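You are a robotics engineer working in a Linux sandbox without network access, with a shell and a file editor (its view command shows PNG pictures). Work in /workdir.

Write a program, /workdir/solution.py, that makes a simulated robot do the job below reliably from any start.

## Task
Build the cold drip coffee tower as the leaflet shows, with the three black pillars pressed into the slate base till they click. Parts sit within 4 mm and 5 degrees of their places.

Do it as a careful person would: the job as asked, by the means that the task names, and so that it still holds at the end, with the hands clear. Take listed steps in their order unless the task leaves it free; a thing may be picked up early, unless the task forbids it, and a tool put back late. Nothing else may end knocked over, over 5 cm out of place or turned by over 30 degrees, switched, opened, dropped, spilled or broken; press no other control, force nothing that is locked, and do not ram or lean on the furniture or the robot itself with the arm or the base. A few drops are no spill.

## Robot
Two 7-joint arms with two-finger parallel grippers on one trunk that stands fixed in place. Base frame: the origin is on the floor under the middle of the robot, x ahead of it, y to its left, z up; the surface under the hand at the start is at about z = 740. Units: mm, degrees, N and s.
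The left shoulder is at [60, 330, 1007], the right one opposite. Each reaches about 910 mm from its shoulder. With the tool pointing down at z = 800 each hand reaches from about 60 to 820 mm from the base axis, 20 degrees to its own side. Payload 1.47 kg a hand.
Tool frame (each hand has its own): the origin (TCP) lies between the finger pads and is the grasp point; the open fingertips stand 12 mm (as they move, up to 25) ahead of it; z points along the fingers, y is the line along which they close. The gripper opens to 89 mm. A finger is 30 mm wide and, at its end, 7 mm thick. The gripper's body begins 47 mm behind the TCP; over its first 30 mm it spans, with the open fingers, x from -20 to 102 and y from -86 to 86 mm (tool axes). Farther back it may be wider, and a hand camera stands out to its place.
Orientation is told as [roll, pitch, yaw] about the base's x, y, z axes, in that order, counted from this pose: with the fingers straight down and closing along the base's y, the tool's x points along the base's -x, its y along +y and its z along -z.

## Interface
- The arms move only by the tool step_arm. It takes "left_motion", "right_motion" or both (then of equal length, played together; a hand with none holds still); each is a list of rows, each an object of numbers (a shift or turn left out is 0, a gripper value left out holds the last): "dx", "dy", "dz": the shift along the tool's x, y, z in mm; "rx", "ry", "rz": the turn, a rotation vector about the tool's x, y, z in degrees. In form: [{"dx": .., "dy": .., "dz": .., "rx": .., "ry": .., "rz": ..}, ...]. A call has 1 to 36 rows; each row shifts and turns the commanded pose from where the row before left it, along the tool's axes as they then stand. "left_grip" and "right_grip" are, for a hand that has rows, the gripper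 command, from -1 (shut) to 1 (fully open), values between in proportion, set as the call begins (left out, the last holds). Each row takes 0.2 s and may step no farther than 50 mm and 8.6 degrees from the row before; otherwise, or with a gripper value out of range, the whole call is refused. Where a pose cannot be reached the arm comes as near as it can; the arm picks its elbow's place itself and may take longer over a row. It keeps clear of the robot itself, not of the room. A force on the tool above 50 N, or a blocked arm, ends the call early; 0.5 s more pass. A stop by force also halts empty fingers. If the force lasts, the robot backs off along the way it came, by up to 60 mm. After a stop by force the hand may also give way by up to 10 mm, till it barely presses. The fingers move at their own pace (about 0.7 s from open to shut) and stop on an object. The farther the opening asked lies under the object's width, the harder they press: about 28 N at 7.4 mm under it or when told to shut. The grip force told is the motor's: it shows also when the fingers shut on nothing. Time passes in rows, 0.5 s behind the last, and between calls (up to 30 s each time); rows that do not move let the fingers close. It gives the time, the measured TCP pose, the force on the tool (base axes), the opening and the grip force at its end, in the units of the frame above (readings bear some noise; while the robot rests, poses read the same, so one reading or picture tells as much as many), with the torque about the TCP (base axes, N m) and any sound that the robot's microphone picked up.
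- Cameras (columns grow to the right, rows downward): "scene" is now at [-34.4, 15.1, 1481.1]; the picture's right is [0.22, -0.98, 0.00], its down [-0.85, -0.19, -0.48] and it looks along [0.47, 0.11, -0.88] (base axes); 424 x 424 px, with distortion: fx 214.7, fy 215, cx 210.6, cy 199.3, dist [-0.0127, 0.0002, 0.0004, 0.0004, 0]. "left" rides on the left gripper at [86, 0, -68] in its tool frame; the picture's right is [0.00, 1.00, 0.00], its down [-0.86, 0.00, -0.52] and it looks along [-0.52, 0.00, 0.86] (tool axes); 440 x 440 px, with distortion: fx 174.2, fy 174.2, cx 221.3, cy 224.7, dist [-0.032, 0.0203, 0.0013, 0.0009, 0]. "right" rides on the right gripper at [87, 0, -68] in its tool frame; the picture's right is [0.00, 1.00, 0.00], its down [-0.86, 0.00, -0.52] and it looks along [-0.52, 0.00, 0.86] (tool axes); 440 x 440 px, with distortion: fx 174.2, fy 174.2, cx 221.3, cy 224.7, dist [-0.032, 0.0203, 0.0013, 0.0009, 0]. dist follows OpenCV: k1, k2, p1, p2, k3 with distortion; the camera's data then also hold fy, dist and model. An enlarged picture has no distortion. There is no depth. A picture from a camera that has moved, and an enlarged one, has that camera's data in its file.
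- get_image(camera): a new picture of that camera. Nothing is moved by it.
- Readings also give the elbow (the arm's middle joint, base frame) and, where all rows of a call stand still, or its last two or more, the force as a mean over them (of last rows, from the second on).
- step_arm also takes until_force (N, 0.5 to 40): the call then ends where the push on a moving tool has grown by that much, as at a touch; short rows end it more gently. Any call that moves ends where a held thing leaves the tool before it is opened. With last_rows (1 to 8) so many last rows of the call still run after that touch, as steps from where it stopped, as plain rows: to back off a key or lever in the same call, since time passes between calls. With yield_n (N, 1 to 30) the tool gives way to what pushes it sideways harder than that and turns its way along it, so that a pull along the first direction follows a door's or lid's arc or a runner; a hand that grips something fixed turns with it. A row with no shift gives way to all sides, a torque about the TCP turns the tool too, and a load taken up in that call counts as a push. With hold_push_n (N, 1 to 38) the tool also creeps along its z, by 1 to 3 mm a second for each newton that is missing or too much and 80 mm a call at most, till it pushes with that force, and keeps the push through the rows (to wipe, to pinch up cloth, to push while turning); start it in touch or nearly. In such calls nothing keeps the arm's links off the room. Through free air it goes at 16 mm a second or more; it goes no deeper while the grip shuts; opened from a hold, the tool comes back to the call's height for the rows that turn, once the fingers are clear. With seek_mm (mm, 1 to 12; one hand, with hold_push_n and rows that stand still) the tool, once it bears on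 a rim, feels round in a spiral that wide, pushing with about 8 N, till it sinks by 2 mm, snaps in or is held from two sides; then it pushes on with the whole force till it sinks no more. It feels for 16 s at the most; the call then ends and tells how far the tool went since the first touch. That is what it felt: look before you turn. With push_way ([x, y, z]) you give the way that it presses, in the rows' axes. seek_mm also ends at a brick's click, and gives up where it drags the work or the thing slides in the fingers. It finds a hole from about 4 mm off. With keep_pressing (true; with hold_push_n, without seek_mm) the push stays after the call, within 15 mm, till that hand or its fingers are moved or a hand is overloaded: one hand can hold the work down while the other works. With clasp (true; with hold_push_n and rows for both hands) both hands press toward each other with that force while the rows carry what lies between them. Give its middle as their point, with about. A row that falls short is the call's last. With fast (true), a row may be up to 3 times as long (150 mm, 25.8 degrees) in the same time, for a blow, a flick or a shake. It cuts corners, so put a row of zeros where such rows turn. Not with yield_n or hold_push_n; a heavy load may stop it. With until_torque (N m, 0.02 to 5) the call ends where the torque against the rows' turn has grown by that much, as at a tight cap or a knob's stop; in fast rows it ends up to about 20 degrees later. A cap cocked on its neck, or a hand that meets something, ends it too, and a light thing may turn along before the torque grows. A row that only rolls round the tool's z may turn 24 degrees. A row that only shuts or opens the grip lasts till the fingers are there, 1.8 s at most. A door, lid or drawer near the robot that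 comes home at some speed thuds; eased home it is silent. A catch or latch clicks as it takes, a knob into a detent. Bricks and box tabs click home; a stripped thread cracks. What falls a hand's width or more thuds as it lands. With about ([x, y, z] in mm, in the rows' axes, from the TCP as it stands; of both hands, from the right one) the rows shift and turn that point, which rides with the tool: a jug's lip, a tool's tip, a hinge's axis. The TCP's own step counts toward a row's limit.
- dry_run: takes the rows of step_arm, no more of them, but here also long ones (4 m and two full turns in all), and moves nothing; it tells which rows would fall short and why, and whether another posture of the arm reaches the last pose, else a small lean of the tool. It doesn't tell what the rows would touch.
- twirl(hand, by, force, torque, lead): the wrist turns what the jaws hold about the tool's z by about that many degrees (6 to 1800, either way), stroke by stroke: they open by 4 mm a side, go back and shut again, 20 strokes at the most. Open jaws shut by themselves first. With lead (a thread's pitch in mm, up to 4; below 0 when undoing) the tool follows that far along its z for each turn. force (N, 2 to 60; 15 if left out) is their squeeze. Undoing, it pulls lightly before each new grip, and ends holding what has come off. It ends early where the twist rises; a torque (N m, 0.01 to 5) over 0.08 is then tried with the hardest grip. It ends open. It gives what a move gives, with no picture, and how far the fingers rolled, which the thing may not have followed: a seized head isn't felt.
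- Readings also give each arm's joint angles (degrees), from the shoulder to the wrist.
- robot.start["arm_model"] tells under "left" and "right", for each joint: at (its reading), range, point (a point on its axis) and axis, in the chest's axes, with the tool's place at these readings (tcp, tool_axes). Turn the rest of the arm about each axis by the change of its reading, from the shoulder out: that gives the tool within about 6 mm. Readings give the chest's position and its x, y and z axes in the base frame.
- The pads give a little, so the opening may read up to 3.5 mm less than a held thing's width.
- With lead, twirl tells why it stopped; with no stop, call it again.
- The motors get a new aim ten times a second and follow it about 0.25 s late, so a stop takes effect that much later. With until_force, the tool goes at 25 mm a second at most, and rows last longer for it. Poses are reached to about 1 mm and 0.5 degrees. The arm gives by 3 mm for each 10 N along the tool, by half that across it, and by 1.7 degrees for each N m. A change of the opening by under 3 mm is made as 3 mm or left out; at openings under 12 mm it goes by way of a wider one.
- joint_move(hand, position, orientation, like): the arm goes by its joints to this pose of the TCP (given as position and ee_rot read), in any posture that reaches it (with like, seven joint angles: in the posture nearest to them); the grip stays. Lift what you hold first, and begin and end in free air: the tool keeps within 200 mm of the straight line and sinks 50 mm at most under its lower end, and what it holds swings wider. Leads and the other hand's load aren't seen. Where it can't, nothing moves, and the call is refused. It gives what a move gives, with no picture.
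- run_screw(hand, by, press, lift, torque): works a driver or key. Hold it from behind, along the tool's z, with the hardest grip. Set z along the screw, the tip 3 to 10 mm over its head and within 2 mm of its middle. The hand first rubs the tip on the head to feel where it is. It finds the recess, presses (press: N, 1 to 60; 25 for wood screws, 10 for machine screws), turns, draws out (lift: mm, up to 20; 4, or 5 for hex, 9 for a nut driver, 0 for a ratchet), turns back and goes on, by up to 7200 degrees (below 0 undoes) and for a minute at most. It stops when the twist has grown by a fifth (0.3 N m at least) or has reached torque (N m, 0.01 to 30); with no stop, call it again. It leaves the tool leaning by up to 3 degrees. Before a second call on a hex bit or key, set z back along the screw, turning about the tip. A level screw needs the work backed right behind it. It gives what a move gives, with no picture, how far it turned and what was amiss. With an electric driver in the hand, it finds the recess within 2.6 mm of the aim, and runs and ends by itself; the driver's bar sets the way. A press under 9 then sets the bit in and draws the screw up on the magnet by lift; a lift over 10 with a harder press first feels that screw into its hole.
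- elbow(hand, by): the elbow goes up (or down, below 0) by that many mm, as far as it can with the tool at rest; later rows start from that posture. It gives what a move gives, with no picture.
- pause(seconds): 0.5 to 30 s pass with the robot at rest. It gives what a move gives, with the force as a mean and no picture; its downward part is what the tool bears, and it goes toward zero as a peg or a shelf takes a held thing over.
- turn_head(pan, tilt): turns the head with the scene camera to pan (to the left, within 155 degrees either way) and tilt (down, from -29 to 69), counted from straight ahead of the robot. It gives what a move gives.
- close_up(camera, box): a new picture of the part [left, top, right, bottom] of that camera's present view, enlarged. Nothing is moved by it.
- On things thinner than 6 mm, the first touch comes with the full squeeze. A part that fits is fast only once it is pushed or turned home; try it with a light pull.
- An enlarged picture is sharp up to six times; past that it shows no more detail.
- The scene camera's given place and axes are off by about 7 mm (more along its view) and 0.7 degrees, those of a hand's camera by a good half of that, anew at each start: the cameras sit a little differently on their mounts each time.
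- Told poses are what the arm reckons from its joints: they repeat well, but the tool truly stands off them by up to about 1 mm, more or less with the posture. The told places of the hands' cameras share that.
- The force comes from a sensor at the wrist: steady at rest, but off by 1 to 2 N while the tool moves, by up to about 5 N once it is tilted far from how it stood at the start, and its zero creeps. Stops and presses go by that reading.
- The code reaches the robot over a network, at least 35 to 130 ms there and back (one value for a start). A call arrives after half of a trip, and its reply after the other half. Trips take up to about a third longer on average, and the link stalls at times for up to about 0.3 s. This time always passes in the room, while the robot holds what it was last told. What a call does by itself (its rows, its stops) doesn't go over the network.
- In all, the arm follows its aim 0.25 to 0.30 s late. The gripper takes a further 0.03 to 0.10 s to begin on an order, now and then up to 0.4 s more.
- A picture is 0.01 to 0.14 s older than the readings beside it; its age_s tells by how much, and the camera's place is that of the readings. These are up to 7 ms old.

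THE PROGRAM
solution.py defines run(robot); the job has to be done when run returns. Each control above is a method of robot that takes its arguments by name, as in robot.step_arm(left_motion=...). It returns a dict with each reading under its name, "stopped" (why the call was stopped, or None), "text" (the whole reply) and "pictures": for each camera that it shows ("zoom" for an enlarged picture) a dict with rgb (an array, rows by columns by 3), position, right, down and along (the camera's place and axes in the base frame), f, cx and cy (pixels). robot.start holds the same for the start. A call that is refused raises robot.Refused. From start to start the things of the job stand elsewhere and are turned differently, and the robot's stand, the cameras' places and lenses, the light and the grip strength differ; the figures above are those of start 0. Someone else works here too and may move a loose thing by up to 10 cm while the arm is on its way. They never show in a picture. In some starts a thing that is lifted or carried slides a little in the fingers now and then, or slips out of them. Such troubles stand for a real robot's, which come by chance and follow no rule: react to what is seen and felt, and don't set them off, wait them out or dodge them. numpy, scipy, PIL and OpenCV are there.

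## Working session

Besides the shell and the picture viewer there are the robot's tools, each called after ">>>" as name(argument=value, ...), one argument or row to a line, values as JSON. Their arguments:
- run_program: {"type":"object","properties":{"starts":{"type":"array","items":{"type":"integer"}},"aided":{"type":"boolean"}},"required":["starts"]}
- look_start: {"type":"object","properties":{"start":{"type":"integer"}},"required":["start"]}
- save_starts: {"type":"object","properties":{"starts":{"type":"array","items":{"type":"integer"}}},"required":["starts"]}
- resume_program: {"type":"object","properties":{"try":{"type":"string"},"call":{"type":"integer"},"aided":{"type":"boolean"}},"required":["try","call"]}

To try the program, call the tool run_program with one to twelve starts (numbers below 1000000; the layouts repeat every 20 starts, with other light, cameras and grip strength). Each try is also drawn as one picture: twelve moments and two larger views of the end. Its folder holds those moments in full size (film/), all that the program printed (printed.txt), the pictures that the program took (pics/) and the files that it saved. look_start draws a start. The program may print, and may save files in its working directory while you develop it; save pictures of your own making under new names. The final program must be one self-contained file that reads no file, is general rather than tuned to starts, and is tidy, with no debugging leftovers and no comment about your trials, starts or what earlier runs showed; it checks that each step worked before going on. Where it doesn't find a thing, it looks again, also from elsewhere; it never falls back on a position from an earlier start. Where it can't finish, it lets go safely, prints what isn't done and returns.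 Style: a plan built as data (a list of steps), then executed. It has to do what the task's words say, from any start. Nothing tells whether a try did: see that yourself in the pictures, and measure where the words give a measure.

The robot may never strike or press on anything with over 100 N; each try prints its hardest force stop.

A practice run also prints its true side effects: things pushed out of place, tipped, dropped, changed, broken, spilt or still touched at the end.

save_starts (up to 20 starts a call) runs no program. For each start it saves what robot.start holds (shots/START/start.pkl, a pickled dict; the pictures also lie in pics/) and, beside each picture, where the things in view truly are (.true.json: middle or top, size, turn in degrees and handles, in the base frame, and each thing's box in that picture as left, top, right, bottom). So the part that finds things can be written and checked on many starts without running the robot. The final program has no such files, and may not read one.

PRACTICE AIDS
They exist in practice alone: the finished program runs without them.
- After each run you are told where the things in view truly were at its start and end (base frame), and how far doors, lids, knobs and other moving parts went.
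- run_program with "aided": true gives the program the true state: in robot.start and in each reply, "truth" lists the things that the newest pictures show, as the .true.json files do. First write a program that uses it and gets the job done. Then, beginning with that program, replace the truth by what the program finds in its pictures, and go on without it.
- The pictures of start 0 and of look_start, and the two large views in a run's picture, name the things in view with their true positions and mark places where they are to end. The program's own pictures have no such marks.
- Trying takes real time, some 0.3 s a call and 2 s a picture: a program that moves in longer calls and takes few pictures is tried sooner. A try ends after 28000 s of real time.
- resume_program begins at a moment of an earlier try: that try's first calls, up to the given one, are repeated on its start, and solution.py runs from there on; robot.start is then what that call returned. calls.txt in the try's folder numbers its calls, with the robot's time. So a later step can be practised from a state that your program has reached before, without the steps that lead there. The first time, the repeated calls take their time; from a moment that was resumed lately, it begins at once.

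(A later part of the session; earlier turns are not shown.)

```bash
cd /workdir && cat src/a_head.py src/b_shapes.py
```

```text
"""Builds the cold drip coffee tower with two arms. Lengths are in mm, angles in degrees, forces in N."""
from dataclasses import dataclass
from functools import cached_property, lru_cache
from itertools import product

import cv2
import numpy as np
from scipy.ndimage import map_coordinates
from scipy.optimize import least_squares
from scipy.spatial.transform import Rotation


class Failure(Exception):
    """Something did not work out; the step it belongs to may be tried again."""


# ---------------------------------------------------------------- poses (4 x 4 matrices)

def shift(x=0.0, y=0.0, z=0.0):
    pose = np.eye(4)
    pose[:3, 3] = x, y, z
    return pose


def turn(x=0.0, y=0.0, z=0.0):
    """The pose that turns by a rotation vector."""
    pose = np.eye(4)
    pose[:3, :3] = Rotation.from_rotvec([x, y, z], degrees=True).as_matrix()
    return pose


def raised(pose, by):
    return shift(z=by) @ pose


def displacements(changes):
    """A pose for each row of three shifts and a rotation vector."""
    poses = np.tile(np.eye(4), (len(changes), 1, 1))
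    poses[:, :3, 3], poses[:, :3, :3] = changes[:, :3], Rotation.from_rotvec(changes[:, 3:], degrees=True).as_matrix()
    return poses


def inverse(pose):
    return np.linalg.inv(pose)


def apply(pose, points):
    """The points as one pose, or each of a stack of poses, carries them."""
    points = np.asarray(points, float)
    origin = pose[..., :3, 3] if points.ndim == 1 else pose[..., None, :3, 3]
    return points @ np.swapaxes(pose[..., :3, :3], -1, -2) + origin


def rotation_vector(pose):
    return Rotation.from_matrix(pose[..., :3, :3]).as_rotvec(degrees=True)


def length(vectors):
    return np.linalg.norm(vectors, axis=-1)


def unit(vectors):
    return vectors / np.maximum(length(vectors)[..., None], 1e-9)


def distance(a, b):
    return float(length(a[:3, 3] - b[:3, 3]))


def bearing(vectors):
    return np.degrees(np.arctan2(vectors[..., 1], vectors[..., 0]))


def wrapped(angle):
    return (angle + 180) % 360 - 180


def tilt(pose):
    return np.degrees(np.arccos(np.clip(pose[..., 2, 2], -1, 1)))


def upright(pose):
    """The pose with its place and yaw, but without its tilt."""
    return shift(*pose[:3, 3]) @ turn(z=bearing(pose[:3, 0]))


def blend(a, b, share):
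    """The pose at a share of the straight way from a to b."""
    pose = a @ turn(*rotation_vector(inverse(a) @ b) * share)
    pose[:3, 3] = a[:3, 3] + (b[:3, 3] - a[:3, 3]) * share
    return pose


FINGERS_DOWN = turn(y=180)


def tool_turn(heading, lean):
    """Fingers down with the camera on the side of the heading, then leant so that they point that way."""
    return turn(z=heading + 180) @ turn(y=lean) @ FINGERS_DOWN
# ---------------------------------------------------------------- what the things are like

TABLE = 740.0


@dataclass(frozen=True)
class Solid:
    """An upright prism with round corners; without straight sides it is a cylinder."""
    low: float
    high: float
    radius: float
    colour: str = ""
    straight: tuple = (0.0, 0.0)
    centre: tuple = (0.0, 0.0)
    bevel: float = 0.0

    def side_distance(self, points):
        """How far the points lie outside of the outline, seen from above."""
        over = np.abs(points[..., :2] - self.centre) - self.straight
        return length(np.maximum(over, 0)) + np.minimum(over.max(-1), 0) - self.radius

    def outline(self, z, density, inset=0.0):
        """Evenly spaced points all round at a height, with the outline's direction at each."""
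        angles = np.linspace(0, 2 * np.pi, 1441)
        outward = np.stack([np.cos(angles + 1e-6), np.sin(angles + 1e-6)], 1)
        ring = self.centre + np.sign(outward) * self.straight + (self.radius - inset) * outward
        along = np.r_[0, np.cumsum(length(np.diff(ring, axis=0)))]
        count = int(density * np.sqrt(along[-1]))
        at = (np.arange(count) + 0.5) / count * along[-1]
        points, ahead = (np.stack([np.interp(s, along, ring[:, 0]), np.interp(s, along, ring[:, 1]),
                                   np.full(count, float(z))], 1) for s in (at, at + 0.01))
        return points, unit(ahead - points)

    def hides(self, points, eye):
        """Which of the points it hides from the eye."""
        middle = np.array([*self.centre, (self.low + self.high - self.bevel) / 2])
        half = np.array([*np.add(self.straight, self.radius), (self.high - self.bevel - self.low) / 2]) - 0.2
        start, ray = points - middle, eye - points + 1e-9
        one, other = (-half - start) / ray, (half - start) / ray
        enters = np.maximum(np.minimum(one, other).max(-1), 0)
        leaves = np.minimum(np.maximum(one, other).min(-1), 1)
        nearest = np.clip(-(start * ray)[..., :2].sum(-1) / (ray * ray)[..., :2].sum(-1), enters, leaves)
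        return (enters < leaves) & (self.side_distance(points + nearest[..., None] * ray) < -0.15)


def block(x, y, z, colour="", radius=0.0):
    """The solid that spans three ranges."""
    return Solid(*z, radius, colour, ((x[1] - x[0]) / 2 - radius, (y[1] - y[0]) / 2 - radius),
                 (sum(x) / 2, sum(y) / 2))


def circle(z, radius, centre=(0.0, 0.0)):
    return Solid(z, z, radius, centre=centre)


@dataclass(frozen=True)
class Kind:
    """A kind of thing. `marks` are outlines that show on it besides the edges of its solids. The fingertips go to
    `grip`, where it is `width` thick, opened wider by `room`. It enters its seat with the point at height `foot`,
    lies `packed` over the table in its holder, and may rest tilted by about `wobble`."""
    name: str
    solids: tuple
    marks: tuple = ()
    width: float = 0.0
    grip: tuple = (0.0, 0.0, 0.0)
    room: float = 24.0
    foot: float = 0.0
    packed: float = 8.0
    wobble: float = 1.0

    @cached_property
    def round(self):
        return not any(any(solid.straight) for solid in self.solids)

    @cached_property
    def height(self):
        return max(solid.high for solid in self.solids)

    @cached_property
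    def overlap(self):
        """How much of its height lies between the fingers."""
        return self.height - self.grip[2]

    @cached_property
    def radius(self):
        return max(solid.radius + length(np.abs(solid.centre) + solid.straight) for solid in self.solids)

    @cached_property
    def skin(self):
        """Points on its surface."""
        return np.vstack([solid.outline(z, 1.8)[0] for solid in self.solids
                          for z in np.linspace(solid.low, solid.high, 2 + int(solid.high - solid.low) // 20)])

    @cached_property
    def edges(self):
        """Points on its edges, with the edge's direction at each."""
        outlines = [(mark, mark.high, 0) for mark in self.marks]
        for solid in self.solids:
            outlines += [(solid, solid.low, 0), (solid, solid.high - solid.bevel, 0)]
            outlines += [(solid, solid.high, solid.bevel)] * (solid.bevel > 0)
        return [np.vstack(each) for each in zip(*(solid.outline(z, 3.5, inset) for solid, z, inset in outlines))]

    @cached_property
    def paint(self):
        """Points on each coloured solid, with their colour."""
        return [(solid.colour, solid.outline(solid.high - solid.bevel if solid.radius > 12 or not self.round else z, 0.6, 2)[0])
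                for solid in self.solids if solid.colour in COLOURS
                for z in np.arange(solid.high - 2, solid.low, -20)]

    def contours(self, eyes, every):
        """For each place of an eye: points on the edges and flanks, their directions, and which of them face it."""
        points, directions = (np.tile(each, (len(eyes), 1, 1)) for each in self.edges)
        for solid in self.solids:
            heights = np.arange(solid.low + 1.5, solid.high - solid.bevel - 1, 3.0)
            if self.round and len(heights) > 2:
                aside = np.arccos(np.minimum(solid.radius / length(eyes[:, :2]), 1))
                angles = np.radians(bearing(eyes))[:, None] + aside[:, None] * np.repeat([1, -1], len(heights))
                flanks = np.stack(np.broadcast_arrays(solid.radius * np.cos(angles), solid.radius * np.sin(angles),
                                                      np.tile(heights, 2)), -1)
                points = np.hstack([points, flanks])
                directions = np.hstack([directions, np.broadcast_to([0.0, 0.0, 1.0], flanks.shape)])
        return points[:, ::every], directions[:, ::every], ~self.hides(points[:, ::every], eyes[:, None])

    def hides(self, points, eye):
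        hidden = np.zeros(points.shape[:-1], bool)
        for solid in self.solids:
            if solid.colour not in CLEAR:
                hidden |= solid.hides(points, eye)
        return hidden


# The logarithms of red / green, blue / green and green, and how much each of them may vary.
COLOURS = {
    "bamboo": ((0.16, -0.34, 5.1), (0.09, 0.11, 0.4)),
    "black": ((0.15, -0.30, 2.9), (0.30, 0.40, 0.6)),
    "blue": ((-0.28, 0.14, 4.3), (0.18, 0.20, 0.6)),
    "brass": ((0.36, -0.80, 4.5), (0.18, 0.28, 0.8)),
    "grounds": ((0.28, -0.16, 3.5), (0.14, 0.16, 0.4)),
    "slate": ((-0.03, 0.07, 4.2), (0.09, 0.10, 0.6)),
    "teal": ((-0.20, -0.17, 4.3), (0.25, 0.18, 0.7)),
    "walnut": ((0.38, -0.25, 4.2), (0.12, 0.15, 0.6)),
    "white": ((0.02, -0.03, 5.3), (0.09, 0.10, 0.5)),
}
CLEAR = ("air", "glass", "teal", "blue")
PILLAR_SPOTS = ((-62.0, -22.0), (62.0, -22.0), (0.0, 56.0))

BASE = Kind("slate base", (block((-85, 85), (-65, 80), (0, 24), "slate", 4), Solid(24, 30, 34, "brass")),
            (circle(30, 31), block((-30.2, 30.2), (-57.3, -45.2), (24, 24.3)), *(circle(24, 5.3, spot) for spot in PILLAR_SPOTS)),
            packed=0, wobble=0.1)
DECK = Kind("walnut deck", (block((-77, 77), (-40, 71), (0, 10), "walnut", 10),),
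            (circle(10, 20.7), *(circle(10, 5.8, spot) for spot in PILLAR_SPOTS)),
            width=50, grip=(0, 46, 1), room=16, packed=20, wobble=0.5)
BLACK_PILLAR = Kind("black pillar", (Solid(0, 12, 5, "brass"), Solid(12, 107, 9, "black", bevel=0.8),
                                     Solid(107, 130, 5, "brass", bevel=2)), width=18, grip=(0, 0, 72), packed=10)
BRASS_PILLAR = Kind("brass pillar", (Solid(0, 85, 9, "brass", bevel=0.8), Solid(85, 99, 5, "brass", bevel=2)),
                    width=18, grip=(0, 0, 42))
BEAKER = Kind("glass beaker", (Solid(0, 61.5, 29, "glass"), Solid(61.5, 67.5, 29.5, "teal")),
              (circle(4, 27), circle(68, 27), *(circle(z, 29.2) for z in (21, 34, 47))), width=58, grip=(0, 0, 44), room=20)
CUP = Kind("grounds cup", (Solid(0, 22, 20, "grounds"), Solid(22, 27, 27, "brass"), Solid(27, 67, 24, "glass"),
                           Solid(27, 50, 21.4, "grounds")), (circle(67, 22),), width=48, grip=(0, 0, 44), room=20, packed=24)
SCREEN = Kind("drip screen", (Solid(0, 3, 20.5, "white"), Solid(3, 26, 6, "white", bevel=2)), width=12, grip=(0, 0, 16), wobble=4)
TANK = Kind("water tank", (Solid(0, 14, 5, "brass"), Solid(14, 34, 20, "blue"), Solid(34, 96, 30, "blue")),
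            (circle(37.5, 27.6), circle(96, 28)), width=60, grip=(0, 0, 70), room=20, foot=25, packed=12)
LID = Kind("tank lid", (Solid(0, 7, 27, "walnut"), Solid(7, 13, 30, "walnut", bevel=2), Solid(13, 31, 8, "brass", bevel=3)),
           width=16, grip=(0, 0, 17), wobble=4)

BOARD = block((-160, 160), (-125, 125), (0, 8), "bamboo", 12)
PEG_BOARD = Kind("bamboo peg board", (BOARD, block((-24, 150), (-118, -50), (8, 46), "bamboo")))
RACK_BOARD = Kind("bamboo rack board", (BOARD,))
HOLDER = Kind("pillar holder", (Solid(0, 13, 11, "air"),))
CLUTTER = Kind("parts not yet made out", (block((-175, 175), (-140, 140), (0, 140), "air"),))
LEAFLET = Kind("leaflet", tuple(block((15 * n, 400), (-500, 500), (0, 30 * n + 30), "air") for n in range(9)))
TABLE_TOP = Kind("table", (block((0, 2000), (-2000, 2000), (-30, 0)),))
KITS = {RACK_BOARD: (BLACK_PILLAR,) * 3 + (DECK,) * 2, PEG_BOARD: (BRASS_PILLAR,) * 3 + (CUP, TANK, LID, SCREEN, BEAKER)}


@dataclass(eq=False)
class Thing:
    kind: Kind
    pose: np.ndarray

    def point(self, z):
        return apply(self.pose, (0, 0, z))

    @property
    def middle(self):
        return self.point(self.kind.height / 2)

    def shadows(self):
        """Upright prisms that cover the thing from above, each with the pose of its frame."""
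        for solid in self.kind.solids:
            if any(solid.straight):
                top = apply(self.pose, solid.outline(solid.high, 1)[0])[:, 2].max()
                frame = upright(self.pose)
                yield frame, Solid(0, top - frame[2, 3], solid.radius, "", solid.straight, solid.centre)
            else:
                a, b = self.point(solid.low), self.point(solid.high)
                top = abs(b - a)[2] / 2 + solid.radius * length(self.pose[:2, 2])
                yield (shift(*(a + b) / 2) @ turn(z=bearing(b - a)),
                       Solid(0, top, solid.radius, "", (length((b - a)[:2]) / 2, 0)))


def gaps(points, things, within):
    """For each prism near the points: how far they are beside it, and how far above it."""
    flat = points.reshape(-1, 3)
    low, high = flat.min(0), flat.max(0)
    for thing in things:
        for frame, solid in thing.shadows():
            if solid.side_distance(apply(inverse(frame), (low + high) / 2)) < length((high - low)[:2]) / 2 + within:
                local = apply(inverse(frame), flat).reshape(points.shape)
                yield solid.side_distance(local), local[..., 2] - solid.high


def clearance(points, things, most=100.0):
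    """The least room round each set of points as it comes straight down to where it is."""
    least = np.full(len(points), most)
    for beside, above in gaps(points, things, most):
        least = np.minimum(least, np.maximum(beside, above).min(-1))
    return least


def lift_needed(points, things, margin):
    """How far each set of points has to rise to pass over the things."""
    lift = np.zeros(len(points))
    for beside, above in gaps(points, things, margin):
        lift = np.maximum(lift, np.where(beside < margin, margin - above, 0).max(-1))
    return lift


# ---------------------------------------------------------------- what the hand is like

def fingertip(opening):
    """How far the fingertips stand ahead of the TCP."""
    return float(np.sqrt(55 ** 2 - max(opening / 2 - 9, 0) ** 2) - 30)


@lru_cache
def hand_blocks(opening):
    tip, inner = fingertip(opening), opening / 2
    finger = [((-15, 15), (inner, inner + 7), (tip - 42, tip)),
              ((-8, 8), (inner, inner + 13), (tip - 45, tip - 9)),
              ((-16, 16), (inner, inner + 24), (tip - 58, tip - 34)),
              ((-16, 16), (inner, inner + 48), (tip - 90, tip - 56))]
    mirrored = [(x, (-y[1], -y[0]), z) for x, y, z in finger]
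    body = [((-22, 22), (-48, 48), (-80, -47)), ((-37, 37), (-52, 52), (-150, -75)),
            ((-58, -30), (-20, 20), (-120, -80)), ((-48, 48), (-48, 48), (-200, -140))]
    camera = [((30, 104), (-25, 25), (-110, -52))]
    return tuple(block(*spans) for spans in finger + mirrored + body + camera)


@lru_cache
def hand_skin(opening):
    """Points on the hand's edges and front faces, in the tool's frame."""
    points = []
    for solid in hand_blocks(opening):
        spacing = 7 if solid.high > -25 else 14
        spans = [(c - s, c + s) for c, s in zip(solid.centre, solid.straight)] + [(solid.low, solid.high)]
        grid = np.array(list(product(*(np.linspace(a, b, 2 + int((b - a) / spacing)) for a, b in spans))))
        on_face = np.isclose(grid[..., None], spans).any(-1)
        points.append(grid[(on_face.sum(1) > 1) | np.isclose(grid[:, 2], solid.high)])
    return np.vstack(points)


def grasp_pose(kind, spin, lean, higher=0.0):
    """The tool's pose in a part's frame. A leaning hand takes the part near its fingers' lower corner."""
    toward_corner = max(0.0, 15 - 4 / np.sin(np.radians(max(abs(lean), 1)))) * np.sign(lean)
    return raised(shift(*kind.grip), higher) @ tool_turn(spin, lean) @ shift(toward_corner, 0, -fingertip(kind.width))


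def side_grasp(kind, spin, lean, lower):
    """The tool's pose in a round part's frame to hold it from the side, below where it is usually taken."""
    beyond_axis = min(kind.radius - 2.5, 14) - 15 * abs(np.cos(np.radians(lean)))
    depth = beyond_axis / abs(np.sin(np.radians(lean))) - fingertip(2 * kind.radius)
    return shift(z=max(kind.grip[2] - 23 - lower, 2)) @ tool_turn(spin, lean) @ shift(z=depth)


def is_sideways(grasp):
    return tilt(grasp) < 125


def jaw_width(kind, grasp):
    return 2 * kind.radius if is_sideways(grasp) else kind.width


def jaw_opening(kind, grasp):
    return round(jaw_width(kind, grasp) + (14 if is_sideways(grasp) else kind.room))


def room_between_hands(kind, given, grasps):
    """For each grasp, the least room to a hand that holds the part, as the one comes down its axis and the other leaves."""
    giver = hand_skin(jaw_opening(kind, given))
    points = np.vstack([apply(shift(z=-ahead) @ given @ shift(z=-back), giver) for ahead, back in ((0, 0), (35, 0), (0, 50))])
    points = apply(inverse(grasps), points)
    return np.min([np.maximum(solid.side_distance(points), np.maximum(solid.low - points[..., 2], points[..., 2] - solid.high))
                   for solid in hand_blocks(jaw_opening(kind, grasps[0]))], axis=(0, 2))
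```

```bash
cd /workdir && cat src/c_arm.py src/d_view.py src/e_fit.py
```

```text
# ---------------------------------------------------------------- an arm

STILL = {"dz": 0.0}
SLIDE = 14.0


class Arm:
    """One arm: its readings, a model of its joints, and its moves. `aim` is the pose that it was last told,
    `load` the thing in its hand, `hold` that thing's pose in the tool's frame, `gripped` the opening that goes with it,
    and `source` the tool's pose for putting it back."""

    def __init__(self, robot, side):
        self.robot, self.side = robot, side
        model, chest = robot.start["arm_model"][side], np.array(robot.start["chest position"])
        self.model_joints, self.limits = np.array(model["at"]), np.array(model["range"])
        self.pivots, self.axes = np.array(model["point"]) + chest, unit(np.array(model["axis"]))
        self.model_pose = shift(*(model["tcp"] + chest))
        self.model_pose[:3, :3] = Rotation.from_matrix(np.transpose(model["tool_axes"])).as_matrix()
        self.shoulder = self.pivots[0]
        self.inward = -np.sign(self.shoulder[1])
        self.load = self.hold = self.gripped = self.source = None
        self.clicked = False
        self.read(robot.start)
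        self.aim = self.pose
        self.camera = Camera(robot, self)

    def read(self, reply):
        def value(name):
            return np.array(reply[f"{self.side}_{name}"], float)

        self.pose = shift(*value("position"))
        self.pose[:3, :3] = Rotation.from_euler("xyz", value("ee_rot"), degrees=True).as_matrix() @ FINGERS_DOWN[:3, :3]
        self.joints, self.opening = value("joint angles"), float(value("opening"))
        self.force = value("ft_force")
        self.clicked |= "snap" in reply.get("text", "")
        if self.load:
            self.load.pose = self.pose @ self.hold
        return reply

    def step(self, rows, **options):
        return self.read(self.robot.step_arm(**{f"{self.side}_motion": rows}, **options))

    def forward(self, joints):
        """The tool's poses, and the joints' pivots and axes, for a stack of joint angles."""
        carried = np.tile(np.eye(4), (len(joints), 1, 1))
        pivots, axes = [], []
        for pivot, axis, angles in zip(self.pivots, self.axes, (joints - self.model_joints).T):
            pivots.append(apply(carried, pivot))
            axes.append(carried[:, :3, :3] @ axis)
            carried[:, :3, :3] = carried[:, :3, :3] @ Rotation.from_rotvec(np.outer(angles, axis), True).as_matrix()
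            carried[:, :3, 3] = pivots[-1] - carried[:, :3, :3] @ pivot
        return carried @ self.model_pose, np.stack(pivots, 1), np.stack(axes, 1)

    def postures(self, poses):
        """Joint angles with the elbow up for a stack of poses, the joints' pivots, and how awkward each posture is."""
        joints = np.tile([0.0, 20, 0, 90, 0, 90, 0], (len(poses), 1))
        joints[:, 0] = bearing(poses[:, :3, 3] - self.shoulder) * self.axes[0, 2]
        joints[:, 6] = self.twist(poses) * -np.sign(self.axes[6] @ self.model_pose[:3, 2])
        free = [0, 1, 3, 4, 5, 6]
        for _ in range(25):
            reached, pivots, axes = self.forward(joints)
            error = np.hstack([(poses[:, :3, 3] - reached[:, :3, 3]) / 300,
                               np.radians(rotation_vector(poses @ inverse(reached)))])
            effect = np.concatenate([np.cross(axes, reached[:, None, :3, 3] - pivots) / 300, axes], 2)[:, free]
            change = np.linalg.solve(effect @ effect.swapaxes(1, 2) + 1e-3 * np.eye(6), effect @ error[..., None])
            joints[:, free] += np.clip(np.degrees(change[..., 0]), -15, 15)
        spare = np.minimum(joints - self.limits[:, 0], self.limits[:, 1] - joints).min(1)
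        stretch = length(pivots[:, 5] - self.shoulder)
        strain = (np.maximum(stretch - 590, 0) / 20) ** 2 + (np.maximum(40 - spare, 0) / 15) ** 2
        strain += (np.maximum(40 - joints[:, 5], 0) / 12) ** 2 + (joints[:, 4] / 45) ** 2
        strain[(length(error) > 0.003) | (spare < 2) | (stretch > 640)] = np.inf
        return joints, pivots, strain

    def twist(self, poses):
        """How far the camera's side of the hand is turned from pointing away from the shoulder."""
        return wrapped(bearing(poses[..., :3, 0]) - bearing(poses[..., :3, 3] - self.shoulder))

    def facing_out(self, place, lean):
        return shift(*place) @ tool_turn(bearing(place - self.shoulder), lean)

    def straight_way(self, goal):
        """Poses from the aim to the goal; the hand turns the way round that its last joint allows."""
        start = self.aim
        outward = bearing(np.array([start, goal])[:, :3, 3] - self.shoulder)
        yaw = self.twist(goal) - self.twist(start) + outward[1] - outward[0]
        unturned = shift(*goal[:3, 3]) @ turn(z=-yaw) @ shift(*-goal[:3, 3]) @ goal
        way = []
        for share in np.linspace(0, 1, 2 + int(distance(start, goal) / 15 + abs(yaw) / 6)):
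            pose = blend(start, unturned, share)
            pose[:3, :3] = turn(z=yaw * share)[:3, :3] @ pose[:3, :3]
            way.append(pose)
        return np.array(way)

    def rows(self, poses, pace):
        """Rows from the aim through the poses, none longer than the pace."""
        poses = [self.aim, *poses]
        rows_to = np.cumsum([0] + [max(distance(a, b) / pace, length(rotation_vector(inverse(a) @ b)) / min(pace, 8), 1e-6)
                                   for a, b in zip(poses, poses[1:])])
        places = np.interp(np.linspace(0, rows_to[-1], int(rows_to[-1]) + 2), rows_to, np.arange(len(poses)))
        legs = np.minimum(places.astype(int), len(poses) - 2)
        way = [blend(poses[leg], poses[leg + 1], place - leg) for leg, place in zip(legs, places)]
        steps = [inverse(a) @ b for a, b in zip(way, way[1:])]
        return [dict(zip(("dx", "dy", "dz", "rx", "ry", "rz"), map(float, (*step[:3, 3], *rotation_vector(step)))))
                for step in steps]

    def move(self, *poses, pace=30.0, **options):
        """Goes through the poses, and tells what stopped the move, if anything did."""
        rows = self.rows(poses, pace) + [STILL]
        for part in np.array_split(rows, -(-len(rows) // 36)):
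            reply = self.step(list(part), **options)
            stopped = reply["stopped"] or ("out of reach" if "out of reach" in reply["text"] else None)
            if stopped:
                break
        self.aim = self.pose if stopped else poses[-1]
        if self.load and self.opening < self.gripped - 4:
            raise Failure(f"the {self.load.kind.name} has slipped")
        return stopped

    def go(self, *poses, pace=30.0, **options):
        """A move through free air."""
        stopped = self.move(*poses, pace=pace, **options)
        if distance(self.pose, poses[-1]) > 4:
            self.aim = self.pose
            raise Failure(f"the {self.side} arm did not get through ({stopped or 'it fell short'})")

    def correction(self, wanted, gain=1.0):
        """The aim that makes up for how far the tool stands off the wanted pose."""
        return self.aim @ blend(np.eye(4), inverse(self.pose) @ wanted, gain)

    def settle(self, wanted, point):
        """Brings a point that rides with the tool over its wanted place, as nearly as the arm's coarse steps allow."""
        for _ in range(3):
            error = (apply(wanted, point) - apply(self.pose, point))[:2]
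            if length(error) < 0.6:
                return
            self.move(shift(*0.8 * error) @ self.aim, pace=4)

    @property
    def foot(self):
        """The point with which the load enters its seat, in the tool's frame."""
        return apply(self.hold, (0, 0, self.load.kind.foot))

    def gap(self, pose):
        return self.pose[2, 3] - pose[2, 3]

    def push(self, seated, force):
        """Presses the load straight down till it clicks or the force is reached. As the arm bends, it is kept upright."""
        line = shift(*(apply(self.pose, self.foot) - apply(seated, self.foot))[:2]) @ seated
        while self.force[2] < force and self.gap(line) > -4 and not self.clicked:
            if self.move(raised(self.correction(raised(line, self.gap(line)), 0.7), -2), pace=6):
                return
        if self.clicked:
            self.move(raised(self.correction(raised(line, self.gap(line)), 0.7), -1.5), pace=6)

    def seek(self):
        """Feels round for a hole under the load."""
        reply = self.step([STILL] * 5, hold_push_n=6, seek_mm=4, push_way=(-self.aim[2, :3]).tolist())
        if not reply["stopped"]:
            self.move(raised(self.aim, 5), pace=3)
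        self.aim = self.pose

    def rest(self):
        self.read(self.robot.pause(seconds=1))

    def grip(self, opening):
        self.step([STILL], **{f"{self.side}_grip": float(np.clip(opening / 44.5 - 1, -1, 1))})

    def release(self):
        kind, self.load = self.load.kind, None
        self.grip(jaw_opening(kind, self.hold))

    def swing_to(self, pose):
        """Goes by the joints to the elbow-up posture of a pose in free air."""
        turned = Rotation.from_matrix((pose @ FINGERS_DOWN)[:3, :3]).as_euler("xyz", degrees=True)
        self.read(self.robot.joint_move(hand=self.side, position=pose[:3, 3].tolist(), orientation=turned.tolist(),
                                        like=self.postures(pose[None])[0][0].tolist()))
        self.aim = pose

    def load_space(self):
        """Points on the load as it was last seen, and as it would be after sliding down in the fingers."""
        return np.vstack([apply(raised(self.load.pose, -slide), self.load.kind.skin) for slide in (0, SLIDE)])

    def skin(self):
        """Points round the hand and what it holds, in the tool's frame."""
        points = hand_skin(round(self.opening))
        return np.vstack([points, apply(inverse(self.pose), self.load_space())]) if self.load else points
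# ---------------------------------------------------------------- pictures

def camera_pose(picture):
    """The camera's told pose: x to the right of the picture, y down it, z along the view."""
    pose = shift(*picture["position"])
    axes = np.transpose([picture["right"], picture["down"], picture["along"]])
    pose[:3, :3] = Rotation.from_matrix(axes).as_matrix()
    return pose


class Camera:
    """A hand's camera. `error` is how it truly sits against where it is told to be."""

    def __init__(self, robot, arm):
        self.robot, self.arm = robot, arm
        self.lens = robot.start["pictures"][arm.side]
        self.mount = inverse(arm.pose) @ camera_pose(self.lens)
        self.error = np.eye(4)

    def look(self, points):
        """An enlarged picture that holds the points."""
        local = apply(inverse(self.arm.pose @ self.mount @ self.error), points)
        pixels = local[:, :2] / np.maximum(local[:, 2:], 20) * self.lens["f"] + (self.lens["cx"], self.lens["cy"])
        size = len(self.lens["rgb"])
        pixels = np.clip(pixels, 0, size)
        half = float(np.clip(np.ptp(pixels, axis=0).max() / 2 + 8, size / 10, size / 2))
        u, v = np.clip((pixels.min(0) + pixels.max(0)) / 2, half, size - half).tolist()
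        reply = self.robot.close_up(camera=self.arm.side, box=[u - half, v - half, u + half, v + half])
        return View(self, reply["pictures"]["zoom"])

    def look_at(self, *things):
        return self.look(np.vstack([apply(thing.pose, thing.kind.skin) for thing in things]))


class View:
    """A picture with all that is needed to say where a point shows in it. Pixels are complex: column + row * i."""

    def __init__(self, camera, picture):
        self.camera, self.told = camera, camera_pose(picture)
        self.focal, self.centre = picture["f"], complex(picture["cx"], picture["cy"])
        self.rgb = np.asarray(picture["rgb"], np.float32)
        self.hand = Thing(Kind("hand", hand_blocks(round(camera.arm.opening))[:-1]), self.told @ inverse(camera.mount))
        self.edges = self.find_edges()
        self.maps = {}

    @property
    def pose(self):
        return self.told @ self.camera.error

    def project(self, points):
        local = apply(inverse(self.pose), points)
        return (local[..., 0] + 1j * local[..., 1]) / np.maximum(local[..., 2], 1) * self.focal + self.centre

    def find_edges(self):
        """On the crest of each edge, the square of its normal; it fades for edges that are soft or lost in the grain."""
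        smooth = cv2.GaussianBlur(self.rgb, (0, 0), 1.0)
        slopes = cv2.Sobel(smooth, cv2.CV_32F, 1, 0) + 1j * cv2.Sobel(smooth, cv2.CV_32F, 0, 1)
        squares = (slopes ** 2).sum(2)
        strength, normals = np.sqrt(np.abs(squares)), np.exp(0.5j * np.angle(squares))
        rows, columns = np.indices(strength.shape)
        beside = [map_coordinates(strength, [rows + way * normals.imag, columns + way * normals.real], order=1)
                  for way in (-1, 1, -2.5, 2.5)]
        sharpness = np.maximum(strength - np.minimum(*beside[2:]), 0) * (strength >= np.maximum(*beside[:2]))
        grain = 3 * np.percentile(strength, 35) + 1
        return (normals ** 2 * sharpness ** 2 / (sharpness ** 2 + grain ** 2)).astype(np.complex64)

    def pixels_for(self, millimetres, poses):
        return round(millimetres * self.focal / length(poses[:, :3, 3] - self.pose[:3, 3]).mean())

    def edge_match(self, pixels, normals, spread):
        """From -1 to 1: whether there is an edge with that normal within about `spread` pixels."""
        if spread not in self.maps:
            real, imaginary = (cv2.GaussianBlur(part, (0, 0), spread) for part in (self.edges.real, self.edges.imag))
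            self.maps[spread] = (real + 1j * imaginary) * 2.5 * spread
        found = map_coordinates(self.maps[spread], [pixels.imag, pixels.real], order=1)
        return np.clip((found / normals ** 2).real, -1, 1)

    def colour_match(self, pixels, colour, spread):
        """From 0 to 1: whether the colour shows within `spread` pixels."""
        if (colour, spread) not in self.maps:
            red, green, blue = np.log(cv2.GaussianBlur(self.rgb, (0, 0), 0.8) + 4).transpose(2, 0, 1)
            usual, variation = COLOURS[colour]
            likeness = np.exp(-length((np.dstack([red - green, blue - green, green]) - usual) / variation) ** 2 / 2)
            self.maps[colour, spread] = cv2.dilate(likeness, np.ones((2 * spread + 1,) * 2))
        return map_coordinates(self.maps[colour, spread], [pixels.imag, pixels.real], order=0)

    def contours(self, kind, poses, every=1):
        """Where a kind's contours would show for each pose: points, pixels, normals, and which face the camera."""
        points, directions, facing = kind.contours(apply(inverse(poses), self.pose[:3, 3]), every)
        points, ahead = apply(poses, points), apply(poses, points + 0.1 * directions)
        pixels = self.project(points)
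        return points, pixels, 1j * np.exp(1j * np.angle(self.project(ahead) - pixels)), facing

    def in_sight(self, points, others):
        """Which points lie in the picture, and not behind the hand or the other things."""
        pixels = self.project(points)
        free = (np.minimum(pixels.real, pixels.imag) > 3) & (np.maximum(pixels.real, pixels.imag) < len(self.rgb) - 4)
        for other in [self.hand, *others]:
            back = inverse(other.pose)
            free &= ~other.kind.hides(apply(back, points), apply(back, self.pose[:3, 3]))
        return free
# ---------------------------------------------------------------- finding a shape in pictures

@dataclass
class Match:
    """A pose, the share of its contours in sight that the pictures bear out, how many points are in sight,
    and how well the colours agree."""
    pose: np.ndarray
    share: float
    seen: int
    colour: float


@dataclass
class Search:
    """Looks for a kind near guessed poses. `slack` holds a guess's likely errors: three shifts and three turns,
    along and about the axes of `pivot`, a pose in the thing's own frame; left out, it lies level at the thing's middle."""
    kind: Kind
    views: list
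    slack: tuple
    others: list = ()
    pivot: np.ndarray = None

    def varied(self, guesses, amounts):
        return guesses @ self.pivot @ displacements(amounts * self.slack) @ inverse(self.pivot)

    def colour_scores(self, poses, tolerance):
        return np.mean([view.colour_match(view.project(apply(poses, points)), colour, view.pixels_for(tolerance, poses) + 1).mean(1)
                        for view in self.views for colour, points in self.kind.paint], 0)

    def edge_scores(self, poses, tolerance, masks):
        found, expected, every = 0, 0, 3 if tolerance > 1 else 1
        for view, mask in zip(self.views, masks):
            _, pixels, normals, facing = view.contours(self.kind, poses, every)
            shown = facing & mask[:, ::every]
            matches = view.edge_match(pixels, normals, max(1, view.pixels_for(tolerance, poses)))
            found, expected = found + (matches * shown).sum(1), expected + shown.sum(1)
        return found / (expected + 1)

    def run(self, *guesses):
        """Splits the ranges of error ever finer, following only the likeliest poses, and fits the best one."""
        guesses, self.slack = np.array(guesses), np.array(self.slack, float)
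        if self.pivot is None:
            self.pivot = inverse(guesses[0]) @ shift(*apply(guesses[0], (0, 0, self.kind.height / 2)))
        if self.kind.round and tilt(guesses[0]) < 20:
            self.slack[5] = 0
        masks = [view.in_sight(view.contours(self.kind, guesses[:1])[0], self.others) | (len(guesses) > 1) for view in self.views]
        skin = apply(inverse(self.pivot), self.kind.skin)
        levers = [np.radians(length(np.cross(axis, skin)).max()) for axis in np.eye(3)]
        reach = self.slack * (1, 1, 1, *levers)
        amounts, ranges = np.zeros((len(guesses), 6)), np.full(6, 2.0)
        while True:
            tolerance = (ranges * reach).max()
            if len(amounts) > 150 or tolerance < 0.7:
                poses = self.varied(guesses, amounts)
                scores = 0.3 * self.colour_scores(poses, tolerance) - 0.004 * length(amounts) ** 2
                likely = np.argsort(-scores)[:20000]
                for batch in np.array_split(likely, 1 + len(likely) // 1000):
                    scores[batch] += self.edge_scores(poses[batch], 0.7 * tolerance, masks)
                best = likely[np.argsort(-scores[likely])[:150]]
                guesses, amounts = guesses[best], amounts[best]
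            if tolerance < 0.7:
                return self.fit(guesses[0], amounts[0])
            widest = (ranges * reach).argmax()
            ranges[widest] /= 3
            steps = np.outer([-2, 0, 2], np.eye(6)[widest] * ranges)
            guesses, amounts = np.repeat(guesses, 3, 0), (amounts[:, None] + steps).reshape(-1, 6)

    def fit(self, guess, amounts):
        """Draws the contours onto the nearest edges, by weighted least squares."""
        steps = np.linspace(-2, 2, 33)
        for window in np.geomspace(1.0, 0.3, 6):
            pose = self.varied(guess, amounts[None])
            frame = pose[0] @ self.pivot
            information, pull, matched = np.eye(6), -amounts, []
            for view in self.views:
                points, pixels, normals, facing = view.contours(self.kind, pose)
                shown = facing & view.in_sight(points, self.others)
                points, pixels, normals = points[shown], pixels[shown], normals[shown]
                scale = view.focal / apply(inverse(view.pose), points)[:, 2]
                offsets = np.outer(np.maximum(window * scale, 1.2), steps)
                matches = view.edge_match(pixels[:, None] + offsets * normals[:, None], normals[:, None], 0.8)
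                matches = np.maximum(matches, 0) * np.exp(-steps ** 2 / 2)
                misses = offsets[np.arange(len(points)), matches.argmax(1)] / scale
                across = np.stack([((view.project(points + axis) - pixels) / normals).real / scale
                                   for axis in frame[:3, :3].T], 1)
                effects = np.hstack([across, np.radians(np.cross(apply(inverse(frame), points), across))]) * self.slack
                weighted = effects.T * matches.max(1) ** 2
                information, pull = information + weighted @ effects, pull + weighted @ misses
                matched.extend(matches.max(1))
            amounts = amounts + np.linalg.solve(information, pull)
        pose = self.varied(guess, amounts[None])
        return Match(pose[0], sum(matched) / (len(matched) + 5), len(matched), self.colour_scores(pose, 0)[0])


def grid(centre, spans, step):
    """Poses that cover a rectangle round a pose, in that pose's plane."""
    along, across = (np.arange(-span, span + step, step) for span in spans)
    return centre @ displacements(np.array([(x, y, 0, 0, 0, 0) for x in along for y in across]))


def turned(poses, angles):
    """Each of the poses, turned about its upright axis by each of the angles."""
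    return (poses[:, None] @ np.array([turn(z=angle) for angle in angles])).reshape(-1, 4, 4)
```

```bash
cd /workdir && cat src/f_scene.py src/h_plan.py; cat tmp/dev_log.py tmp/dev_drop.py
```

```text
# ---------------------------------------------------------------- what is where

SURE = 0.33


class Scene:
    """The things on the table, as far as the pictures have told."""

    def __init__(self):
        self.table, self.base = Thing(TABLE_TOP, shift(z=TABLE)), None
        self.boards, self.parts, self.fixtures = [], [], []

    def besides(self, *left_out):
        things = [self.table, self.base, *self.boards, *self.parts, *self.fixtures]
        return [thing for thing in things if thing not in left_out]

    def board_of(self, arm):
        return min(self.boards, key=lambda board: arm.inward * board.pose[1, 3])

    def ground(self, points, *left_out):
        """The height of the topmost flat thing at each point."""
        flat = [thing for thing in self.besides(*left_out) if not thing.kind.round and thing.kind not in (LEAFLET, CLUTTER)]
        return TABLE + lift_needed((points * (1, 1, 0) + (0, 0, TABLE))[:, None], flat, 0)

    # -- the first survey

    def find_furniture(self, views):
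        """Finds the two boards and the base between them. The leaflet stands somewhere behind them."""
        def wood(pose):
            points = grid(raised(pose, 30), (140, 100), 10)[:, :3, 3]
            return max(view.colour_match(view.project(points), "walnut", 0).mean() for view in views)

        places, plates = grid(shift(560, 0, TABLE), (250, 600), 16), []
        for _ in KITS:
            match = Search(RACK_BOARD, views, (4, 4, 1, 0, 0, 1.5)).run(*turned(places, range(0, 180, 6)))
            if match.share < SURE:
                raise Failure("a board is not to be seen")
            plates.append(raised(match.pose, TABLE - match.pose[2, 3]))
            places = places[BOARD.side_distance(apply(inverse(match.pose), places[:, :3, 3])) > 100]
        between = shift(*np.mean(plates, 0)[:3, 3])
        match = Search(BASE, views, (2.5, 2.5, 1, 0, 0, 2.5)).run(*turned(grid(between, (200, 160), 10), range(0, 360, 10)))
        if match.share < 0.25:
            raise Failure("the base is not to be seen")
        self.base, self.parts = Thing(BASE, raised(match.pose, TABLE - match.pose[2, 3])), []
        self.boards = [Thing(kind, pose) for kind, pose in zip((PEG_BOARD, RACK_BOARD), sorted(plates, key=wood))]
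        self.fixtures = [Thing(LEAFLET, shift(175) @ between), *(Thing(CLUTTER, pose) for pose in plates)]

    def calibrate(self, views):
        """Works out how a camera sits on its hand, and where the base is, from several views of the base."""
        camera, points = views[0].camera, BASE.solids[0].outline(24, 0.5)[0]

        def misses(change):
            camera.error, moved = displacements(change.reshape(2, 6))
            placed = apply(guess @ moved, points)
            errors = np.ravel([(view.project(placed) - pixels) / view.focal * distance(view.pose, guess) for view, pixels in shown])
            return np.r_[errors.real, errors.imag, change / (4, 4, 4, 0.5, 0.5, 0.5, 50, 50, 0.5, 0.1, 0.1, 20)]

        for slack, needed in (((8, 8, 4, 0.4, 0.4, 1.5), 2), ((3, 3, 2, 0.4, 0.4, 1), 3)):
            guess = self.base.pose
            matches = [Search(BASE, [view], slack).run(guess) for view in views]
            shown = [(view, view.project(apply(match.pose, points))) for view, match in zip(views, matches) if match.share > 0.55]
            if len(shown) < needed:
                raise Failure("the base is not where it seemed to be")
            camera.error, moved = displacements(least_squares(misses, np.zeros(12), loss="soft_l1").x.reshape(2, 6))
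            self.base.pose = guess @ moved

    def find_kit(self, board, views):
        """Finds the parts that come on a board."""
        match = Search(RACK_BOARD, views, (5, 5, 0, 0, 0, 1)).run(board.pose)
        found = []
        for kind in KITS[board.kind]:
            places = grid(raised(board.pose, kind.packed), *(((230, 195), 6) if kind.round else ((130, 90), 10)))
            guesses = self.vacant(kind, places if kind.round else turned(places, range(0, 360, 10)), found)
            best = self.best_of(kind, views, guesses, 1.5 * kind.wobble, found)
            if best.share < SURE or best.colour < 0.12:
                raise Failure(f"a {kind.name} is not to be seen")
            found.append(Thing(kind, best.pose))
        self.fixtures = [thing for thing in self.fixtures if thing.kind is not CLUTTER or distance(thing.pose, board.pose) > 1]
        self.fixtures += [Thing(HOLDER, upright(part.pose)) for part in found if part.kind in (BLACK_PILLAR, BRASS_PILLAR)]
        board.pose = match.pose if match.share > SURE else board.pose
        for part in found:
            if part.kind is CUP and apply(inverse(board.pose), part.middle)[1] > 0:
                board.pose = board.pose @ turn(z=180)
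        self.parts += found
        for part in found:
            self.bring_to_rest(part)

    # -- searching

    def vacant(self, kind, poses, parts):
        """The poses at which a thing would not stand inside one of the parts."""
        middles = apply(poses, (0, 0, kind.height / 2))
        free = np.ones(len(poses), bool)
        for part in parts:
            if part.kind.round == kind.round:
                free &= length((middles - part.middle)[:, :2]) > min(kind.radius, part.kind.radius, 50) + 10
        return poses[free]

    def best_of(self, kind, views, guesses, wobble, others):
        """What the views bear out best near a grid of guesses."""
        aside = 1.5 if kind.round else 2.5
        return Search(kind, views, (aside, aside, 1.5 + wobble / 4, wobble, wobble, 3), others).run(*guesses)

    def bring_to_rest(self, thing):
        """A thing that seems all but upright, on the ground or in its holder, is taken to be just so."""
        levels = np.array([TABLE + thing.kind.packed, *self.ground(thing.middle[None], thing)])
        level = levels[(np.abs(levels - thing.pose[2, 3]) + (0, 1.5)).argmin()]
        if tilt(thing.pose) < 2 + thing.kind.wobble / 2 and abs(level - thing.pose[2, 3]) < 4:
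            thing.pose = upright(shift(*thing.middle[:2], level) @ turn(z=bearing(thing.pose[:3, 0])))

    def sightings(self, thing, views, centre, span):
        """Where a thing that was moved or has fallen may be, the likeliest first: below its last place, or round a centre."""
        kind, parts = thing.kind, [part for part in self.parts if part is not thing]
        places = grid(shift(*centre), (span, span), 6 if kind.round else 10)
        places[:, 2, 3] = self.ground(places[:, :3, 3], thing)
        choices = [np.vstack([grid(shift(z=-fall), (12, 12), 6) for fall in range(0, 160, 8)]) @ thing.pose]
        for lean in (0, 30, 60, 90, 130) if kind.round else (0,):
            lying = turn(y=lean) @ shift(z=-kind.height / 2)
            lying = raised(lying, -apply(lying, kind.skin)[:, 2].min())
            choices.append(self.vacant(kind, turned(places, range(0, 360, 12) if lean or not kind.round else (0,)) @ lying, parts))
        matches = [self.best_of(kind, views, guesses, 0.1 if kind is BASE else 7, self.besides(thing))
                   for guesses in choices if len(guesses)]
        return sorted(matches, key=lambda match: -match.share * min(match.seen / 200, 1) - match.colour / 2)

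    # -- close looks

    def measure(self, arm, things):
        """Refines the things' poses from a close picture. Returns those that are in sight, but not where they should be."""
        view, missing = arm.camera.look_at(*things), []
        for thing in things:
            slack = (3, 3, 0.7, thing.kind.wobble, thing.kind.wobble, 1)
            match = Search(thing.kind, [view], slack, self.besides(thing)).run(thing.pose)
            if match.share > SURE:
                thing.pose = match.pose
            elif match.seen > 25 or len(things) == 1:
                missing.append(thing)
        return missing

    def measure_load(self, arm):
        """Finds how the load sits in the fingers: it may have slid or swung between them."""
        def near(pose, slack=(2.5, 0.8, 1.5, 0.5, 2.5, 0.5)):
            return Search(load.kind, [view], slack, pivot=inverse(pose) @ pads).run(pose)

        load, view = arm.load, arm.camera.look(arm.load_space())
        pads = arm.pose @ shift(z=fingertip(arm.opening) - 12)
        match = near(load.pose)
        others = [near(raised(load.pose, -slide), (3, 0.8, 3, 1.5, 8, 0.5)) for slide in np.arange(0, load.kind.overlap, 7)]
        other = near(near(max(others, key=lambda other: other.share).pose).pose)
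        match, arm.gripped = other if other.share > match.share + 0.04 else match, arm.opening
        if match.share > SURE:
            load.pose, hold = match.pose, inverse(arm.pose) @ match.pose
            arm.source, arm.hold = arm.source @ arm.hold @ inverse(hold), hold
# ---------------------------------------------------------------- the plan, in the leaflet's order

@dataclass(frozen=True, eq=False)
class Step:
    """A part goes `depth` deep into its `seat`, given in the frame of the parts that it goes `onto`, or of the base."""
    name: str
    kind: Kind
    onto: tuple
    seat: tuple
    depth: float
    click: bool = False


ORDINALS = ("first", "second", "third")
PLAN = [
    Step("beaker", BEAKER, (), (0, 0, 24), 6),
    *(black := [Step(f"{ordinal} black pillar", BLACK_PILLAR, (), (*spot, 12), 12, click=True)
                for ordinal, spot in zip(ORDINALS, PILLAR_SPOTS)]),
    lower_deck := Step("lower deck", DECK, black, (0, 0, 107), 23),
    cup := Step("grounds cup", CUP, [lower_deck], (0, 0, -12), 22),
    Step("drip screen", SCREEN, [cup], (0, 0, 50), 17),
    *(brass := [Step(f"{ordinal} brass pillar", BRASS_PILLAR, [below], (0, 0, 117), 13)
                for ordinal, below in zip(ORDINALS, black)]),
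    upper_deck := Step("upper deck", DECK, brass, (0, 0, 85), 14),
    tank := Step("water tank", TANK, [upper_deck], (0, 0, -24), 9),
    Step("lid", LID, [tank], (0, 0, 89), 7),
]


def run(robot):
    builder = Builder(robot)
    try:
        builder.look_round()
        builder.build(PLAN)
    except (Failure, robot.Refused) as failure:
        print(f"Gave up: {failure}. Not done: {', '.join(step.name for step in builder.undone(PLAN))}.")
    try:
        if builder.scene.base:
            builder.withdraw()
    except (Failure, robot.Refused) as failure:
        print(f"The hands could not be taken clear: {failure}.")
# ---- dev: logging wrapper
import pickle, time, traceback
LOGF = open('log.txt', 'w')
def log(*a):
    print(*a, file=LOGF, flush=True)
KINDS = {k.name: k for k in (BASE, DECK, BLACK_PILLAR, BRASS_PILLAR, BEAKER, CUP, SCREEN, TANK, LID, PEG_BOARD, RACK_BOARD)}
class Spy:
    def __init__(s, robot):
        s.r = robot; s.start = robot.start; s.Refused = robot.Refused; s.n = 0; s.truth = robot.start.get('truth') or []; s.clock = 0; s.calls=[]
    def __getattr__(s, name):
        def call(**kw):
            try: r = getattr(s.r, name)(**kw)
            except s.Refused as e: log('REFUSED', name, e); raise
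            s.n += 1; s.clock = r.get('clock', s.clock)
            if r.get('truth'): s.truth = r['truth']
            s.calls.append((s.n, name, {k: v for k, v in r.items() if k not in ('pictures', 'text')}))
            h = 'left' if 'left_motion' in kw or kw.get('hand') == 'left' or kw.get('camera') == 'left' else 'right'
            extra = [l for l in r['text'].split('\n') if not l.startswith(('left_', 'right_', 'clock', 'chest', 'head', 'left j', 'right j'))]
            if name in ('get_image', 'close_up'): log(f'  #{s.n} {s.clock} {name} {h}')
            elif name == 'dry_run': log(f'  #{s.n}', extra)
            else:
                o = {k: (round(v,2) if isinstance(v,float) else v) for k, v in kw.items() if not k.endswith('motion') and k not in ('like', 'position', 'orientation', 'hand', 'push_way')}
                x = ' '.join(extra).replace('the force on the tool changed by as much as was asked', 'touch').split('; the commanded')[0]
                log(f'  #{s.n} {s.clock} {h[0]} n{len(kw.get(h + "_motion", []))}', o or '', r[h + '_position'], r[h + '_ee_rot'], 'F', r[h + '_ft_force'], 'M', r[h + '_wrist_torque'], 'op', r[h + '_opening'], 'J', np.round(r[h + '_joint angles']).astype(int).tolist(), x[:200])
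                if 'heard' in r['text'] and 'snap' not in r['text']: log('HEARD', s.n, [l for l in extra if 'heard' in l])
            return r
        return call
def truth_pose(t):
    k = KINDS[t['name']]; c = np.array(t['centre'], float)
    yaw = t['yaw'] + (90 if 'board' in t['name'] else 0)
    P = shift(*c) @ turn(y=-t['tilt'] if t['tilt'] > 8 else 0) @ turn(z=yaw)
    return P @ shift(0, -{'slate base': 7.5, 'walnut deck': 15.5}.get(t['name'], 0), -t['size'][2] / 2)
SHOTS = []
def versus(kind, pose):
    c = apply(pose, (0, {'slate base': 7.5, 'walnut deck': 15.5}.get(kind.name, 0), kind.height / 2))
    T = [t for t in SPY.truth if t['name'] == kind.name]
    if not T: return ''
    t = min(T, key=lambda t: length(c - t['centre']))
    return f"err {(c - t['centre']).round(1)} ttilt {t['tilt']}"
_view = View.__init__
def _v(self, camera, picture):
    _view(self, camera, picture); arm = camera.arm; S = BUILDER.scene
    things = [t for t in (S.base, *S.boards, *S.parts) if t]
    SHOTS.append(dict(tag=STACK[-1] if STACK else '', stack=list(STACK), side=arm.side, pic=picture, opening=arm.opening, truth=SPY.truth, n=SPY.n, error=camera.error,
                      world=[(t.kind.name, t.pose) for t in things], load=things.index(arm.load) if arm.load else None, hold=arm.hold))
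View.__init__ = _v
_srun = Search.run
def _s(self, *g):
    t0 = time.process_time(); m = _srun(self, *g); mid = (0, 0, self.kind.height / 2)
    moved = (apply(m.pose, mid) - (apply(g[0], mid) if len(g) == 1 else 0)).round(1)
    if 'measure_load' in STACK: return m
    log(f'    see[{len(SHOTS) - 1}] {self.kind.name} share {m.share:.2f} n{m.seen} col {m.colour:.2f} {"moved" if len(g) == 1 else "at"} {moved} tilt {tilt(m.pose):.1f}', versus(self.kind, m.pose), f'{time.process_time() - t0:.0f}s')
    return m
Search.run = _s
_ml = Scene.measure_load
def _ml2(self, arm):
    before = arm.load.middle; _ml(self, arm)
    log(f'    load[{len(SHOTS) - 1}] {arm.load.kind.name} moved {(arm.load.middle - before).round(1)} tilt {tilt(arm.load.pose):.1f}', versus(arm.load.kind, arm.load.pose))
Scene.measure_load = _ml2
_ch = Builder.choose
def _ch2(self, step):
    thing, arm, grasp = r = _ch(self, step); log(f'    chose {arm.side} lean {180 - tilt(grasp):.0f} at {thing.middle.round()} tilt {tilt(thing.pose):.0f}'); return r
Builder.choose = _ch2
_mis = Builder.misplacement
def _m(self, step, thing):
    v = _mis(self, step, thing); log(f'    misplaced {v:.1f}'); return v
Builder.misplacement = _m
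_init = Builder.__init__
def _i(self, robot):
    global BUILDER
    BUILDER = self; _init(self, robot)
Builder.__init__ = _i
_run = run
def run(robot):
    global SPY
    SPY = Spy(robot)
    t0 = time.process_time()
    try: _run(SPY)
    except Exception: log(traceback.format_exc()); print(traceback.format_exc()[-600:])
    finally:
        pickle.dump(dict(shots=SHOTS, calls=SPY.calls, start={k: v for k, v in robot.start.items()}), open('data.pkl', 'wb'))
        print('calls', SPY.n, 'clock', SPY.clock, 'cpu', round(time.process_time() - t0), 'pics', len(SHOTS), 'failures', FAILS)
STACK, FAILS = [], []
def _trace(cls, name, quiet=False):
    f = getattr(cls, name)
    def g(self, *a, **k):
        if not quiet: log(name.upper(), *[getattr(x, 'name', None) or getattr(getattr(x, 'kind', None), 'name', None) or getattr(x, 'side', '') for x in a], getattr(self, 'side', ''))
        STACK.append(name)
        try: return f(self, *a, **k)
        except Failure as e:
            if not getattr(e, 'told', 0): log('FAILURE in', name, e); FAILS.append(str(e)[4:44]); e.told = 1
            raise
        finally: STACK.pop()
    setattr(cls, name, g)
for _n in ('carry_out', 'hand_over', 'press_home', 'lower', 'put_back', 'survey', 'look_for', 'back_off', 'straighten', 'withdraw'): _trace(Builder, _n)
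for _n in ('fetch', 'put', 'let_go', 'overview', 'close_on'): _trace(Builder, _n, True)
for _n in ('measure', 'measure_load'): _trace(Scene, _n, True)
_trace(Arm, 'seek')
_cal = Scene.calibrate
def _c(self, views):
    _cal(self, views); e = views[0].camera.error; log('  camera', e[:3, 3].round(1), rotation_vector(e).round(2), 'base', versus(BASE, self.base.pose))
Scene.calibrate = _c
# ---- dev: lets the load fall now and then
DROP = dict(rng=None, armed=False, done=set(), p=0.6)
_co = Builder.carry_out
def _co2(self, step):
    if DROP['rng'] is None: DROP['rng'] = np.random.default_rng(int(abs(SPY.start['pictures']['left']['rgb'].astype(int).sum())))
    if step.name not in DROP['done']:
        DROP['done'].add(step.name); DROP['armed'] = DROP['rng'].random() < DROP['p']
    return _co(self, step)
Builder.carry_out = _co2
_st = Arm.step
def _st2(self, rows, **o):
    if DROP['armed'] and self.load and 'put' in STACK and len(rows) > 6 and not o:
        P, low = self.aim, []
        for k, r in enumerate(rows):
            P = P @ displacements(np.array([[r.get(n, 0) for n in ('dx', 'dy', 'dz', 'rx', 'ry', 'rz')]]))[0]
            foot = apply(P @ self.hold, (0, 0, 0)); fall = foot[2] - BUILDER.scene.ground(foot[None], self.load)[0]
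            if fall < 75 and k > 0: low.append((k + 1, round(fall)))
        if low:
            DROP['armed'] = False; k, fall = low[DROP['rng'].integers(len(low))]; g = f'{self.side}_grip'
            log('INJECT DROP', self.load.kind.name, k, len(rows), 'fall', fall); FAILS.append('DROP ' + self.load.kind.name[:9])
            _st(self, rows[:k], **{}); _st(self, [STILL], **{g: float(min(1, (self.opening + 8) / 44.5 - 1))}); r = _st(self, [STILL], **{g: -1.0})
            r['stopped'] = 'injected'; return r
    return _st(self, rows, **o)
Arm.step = _st2
```

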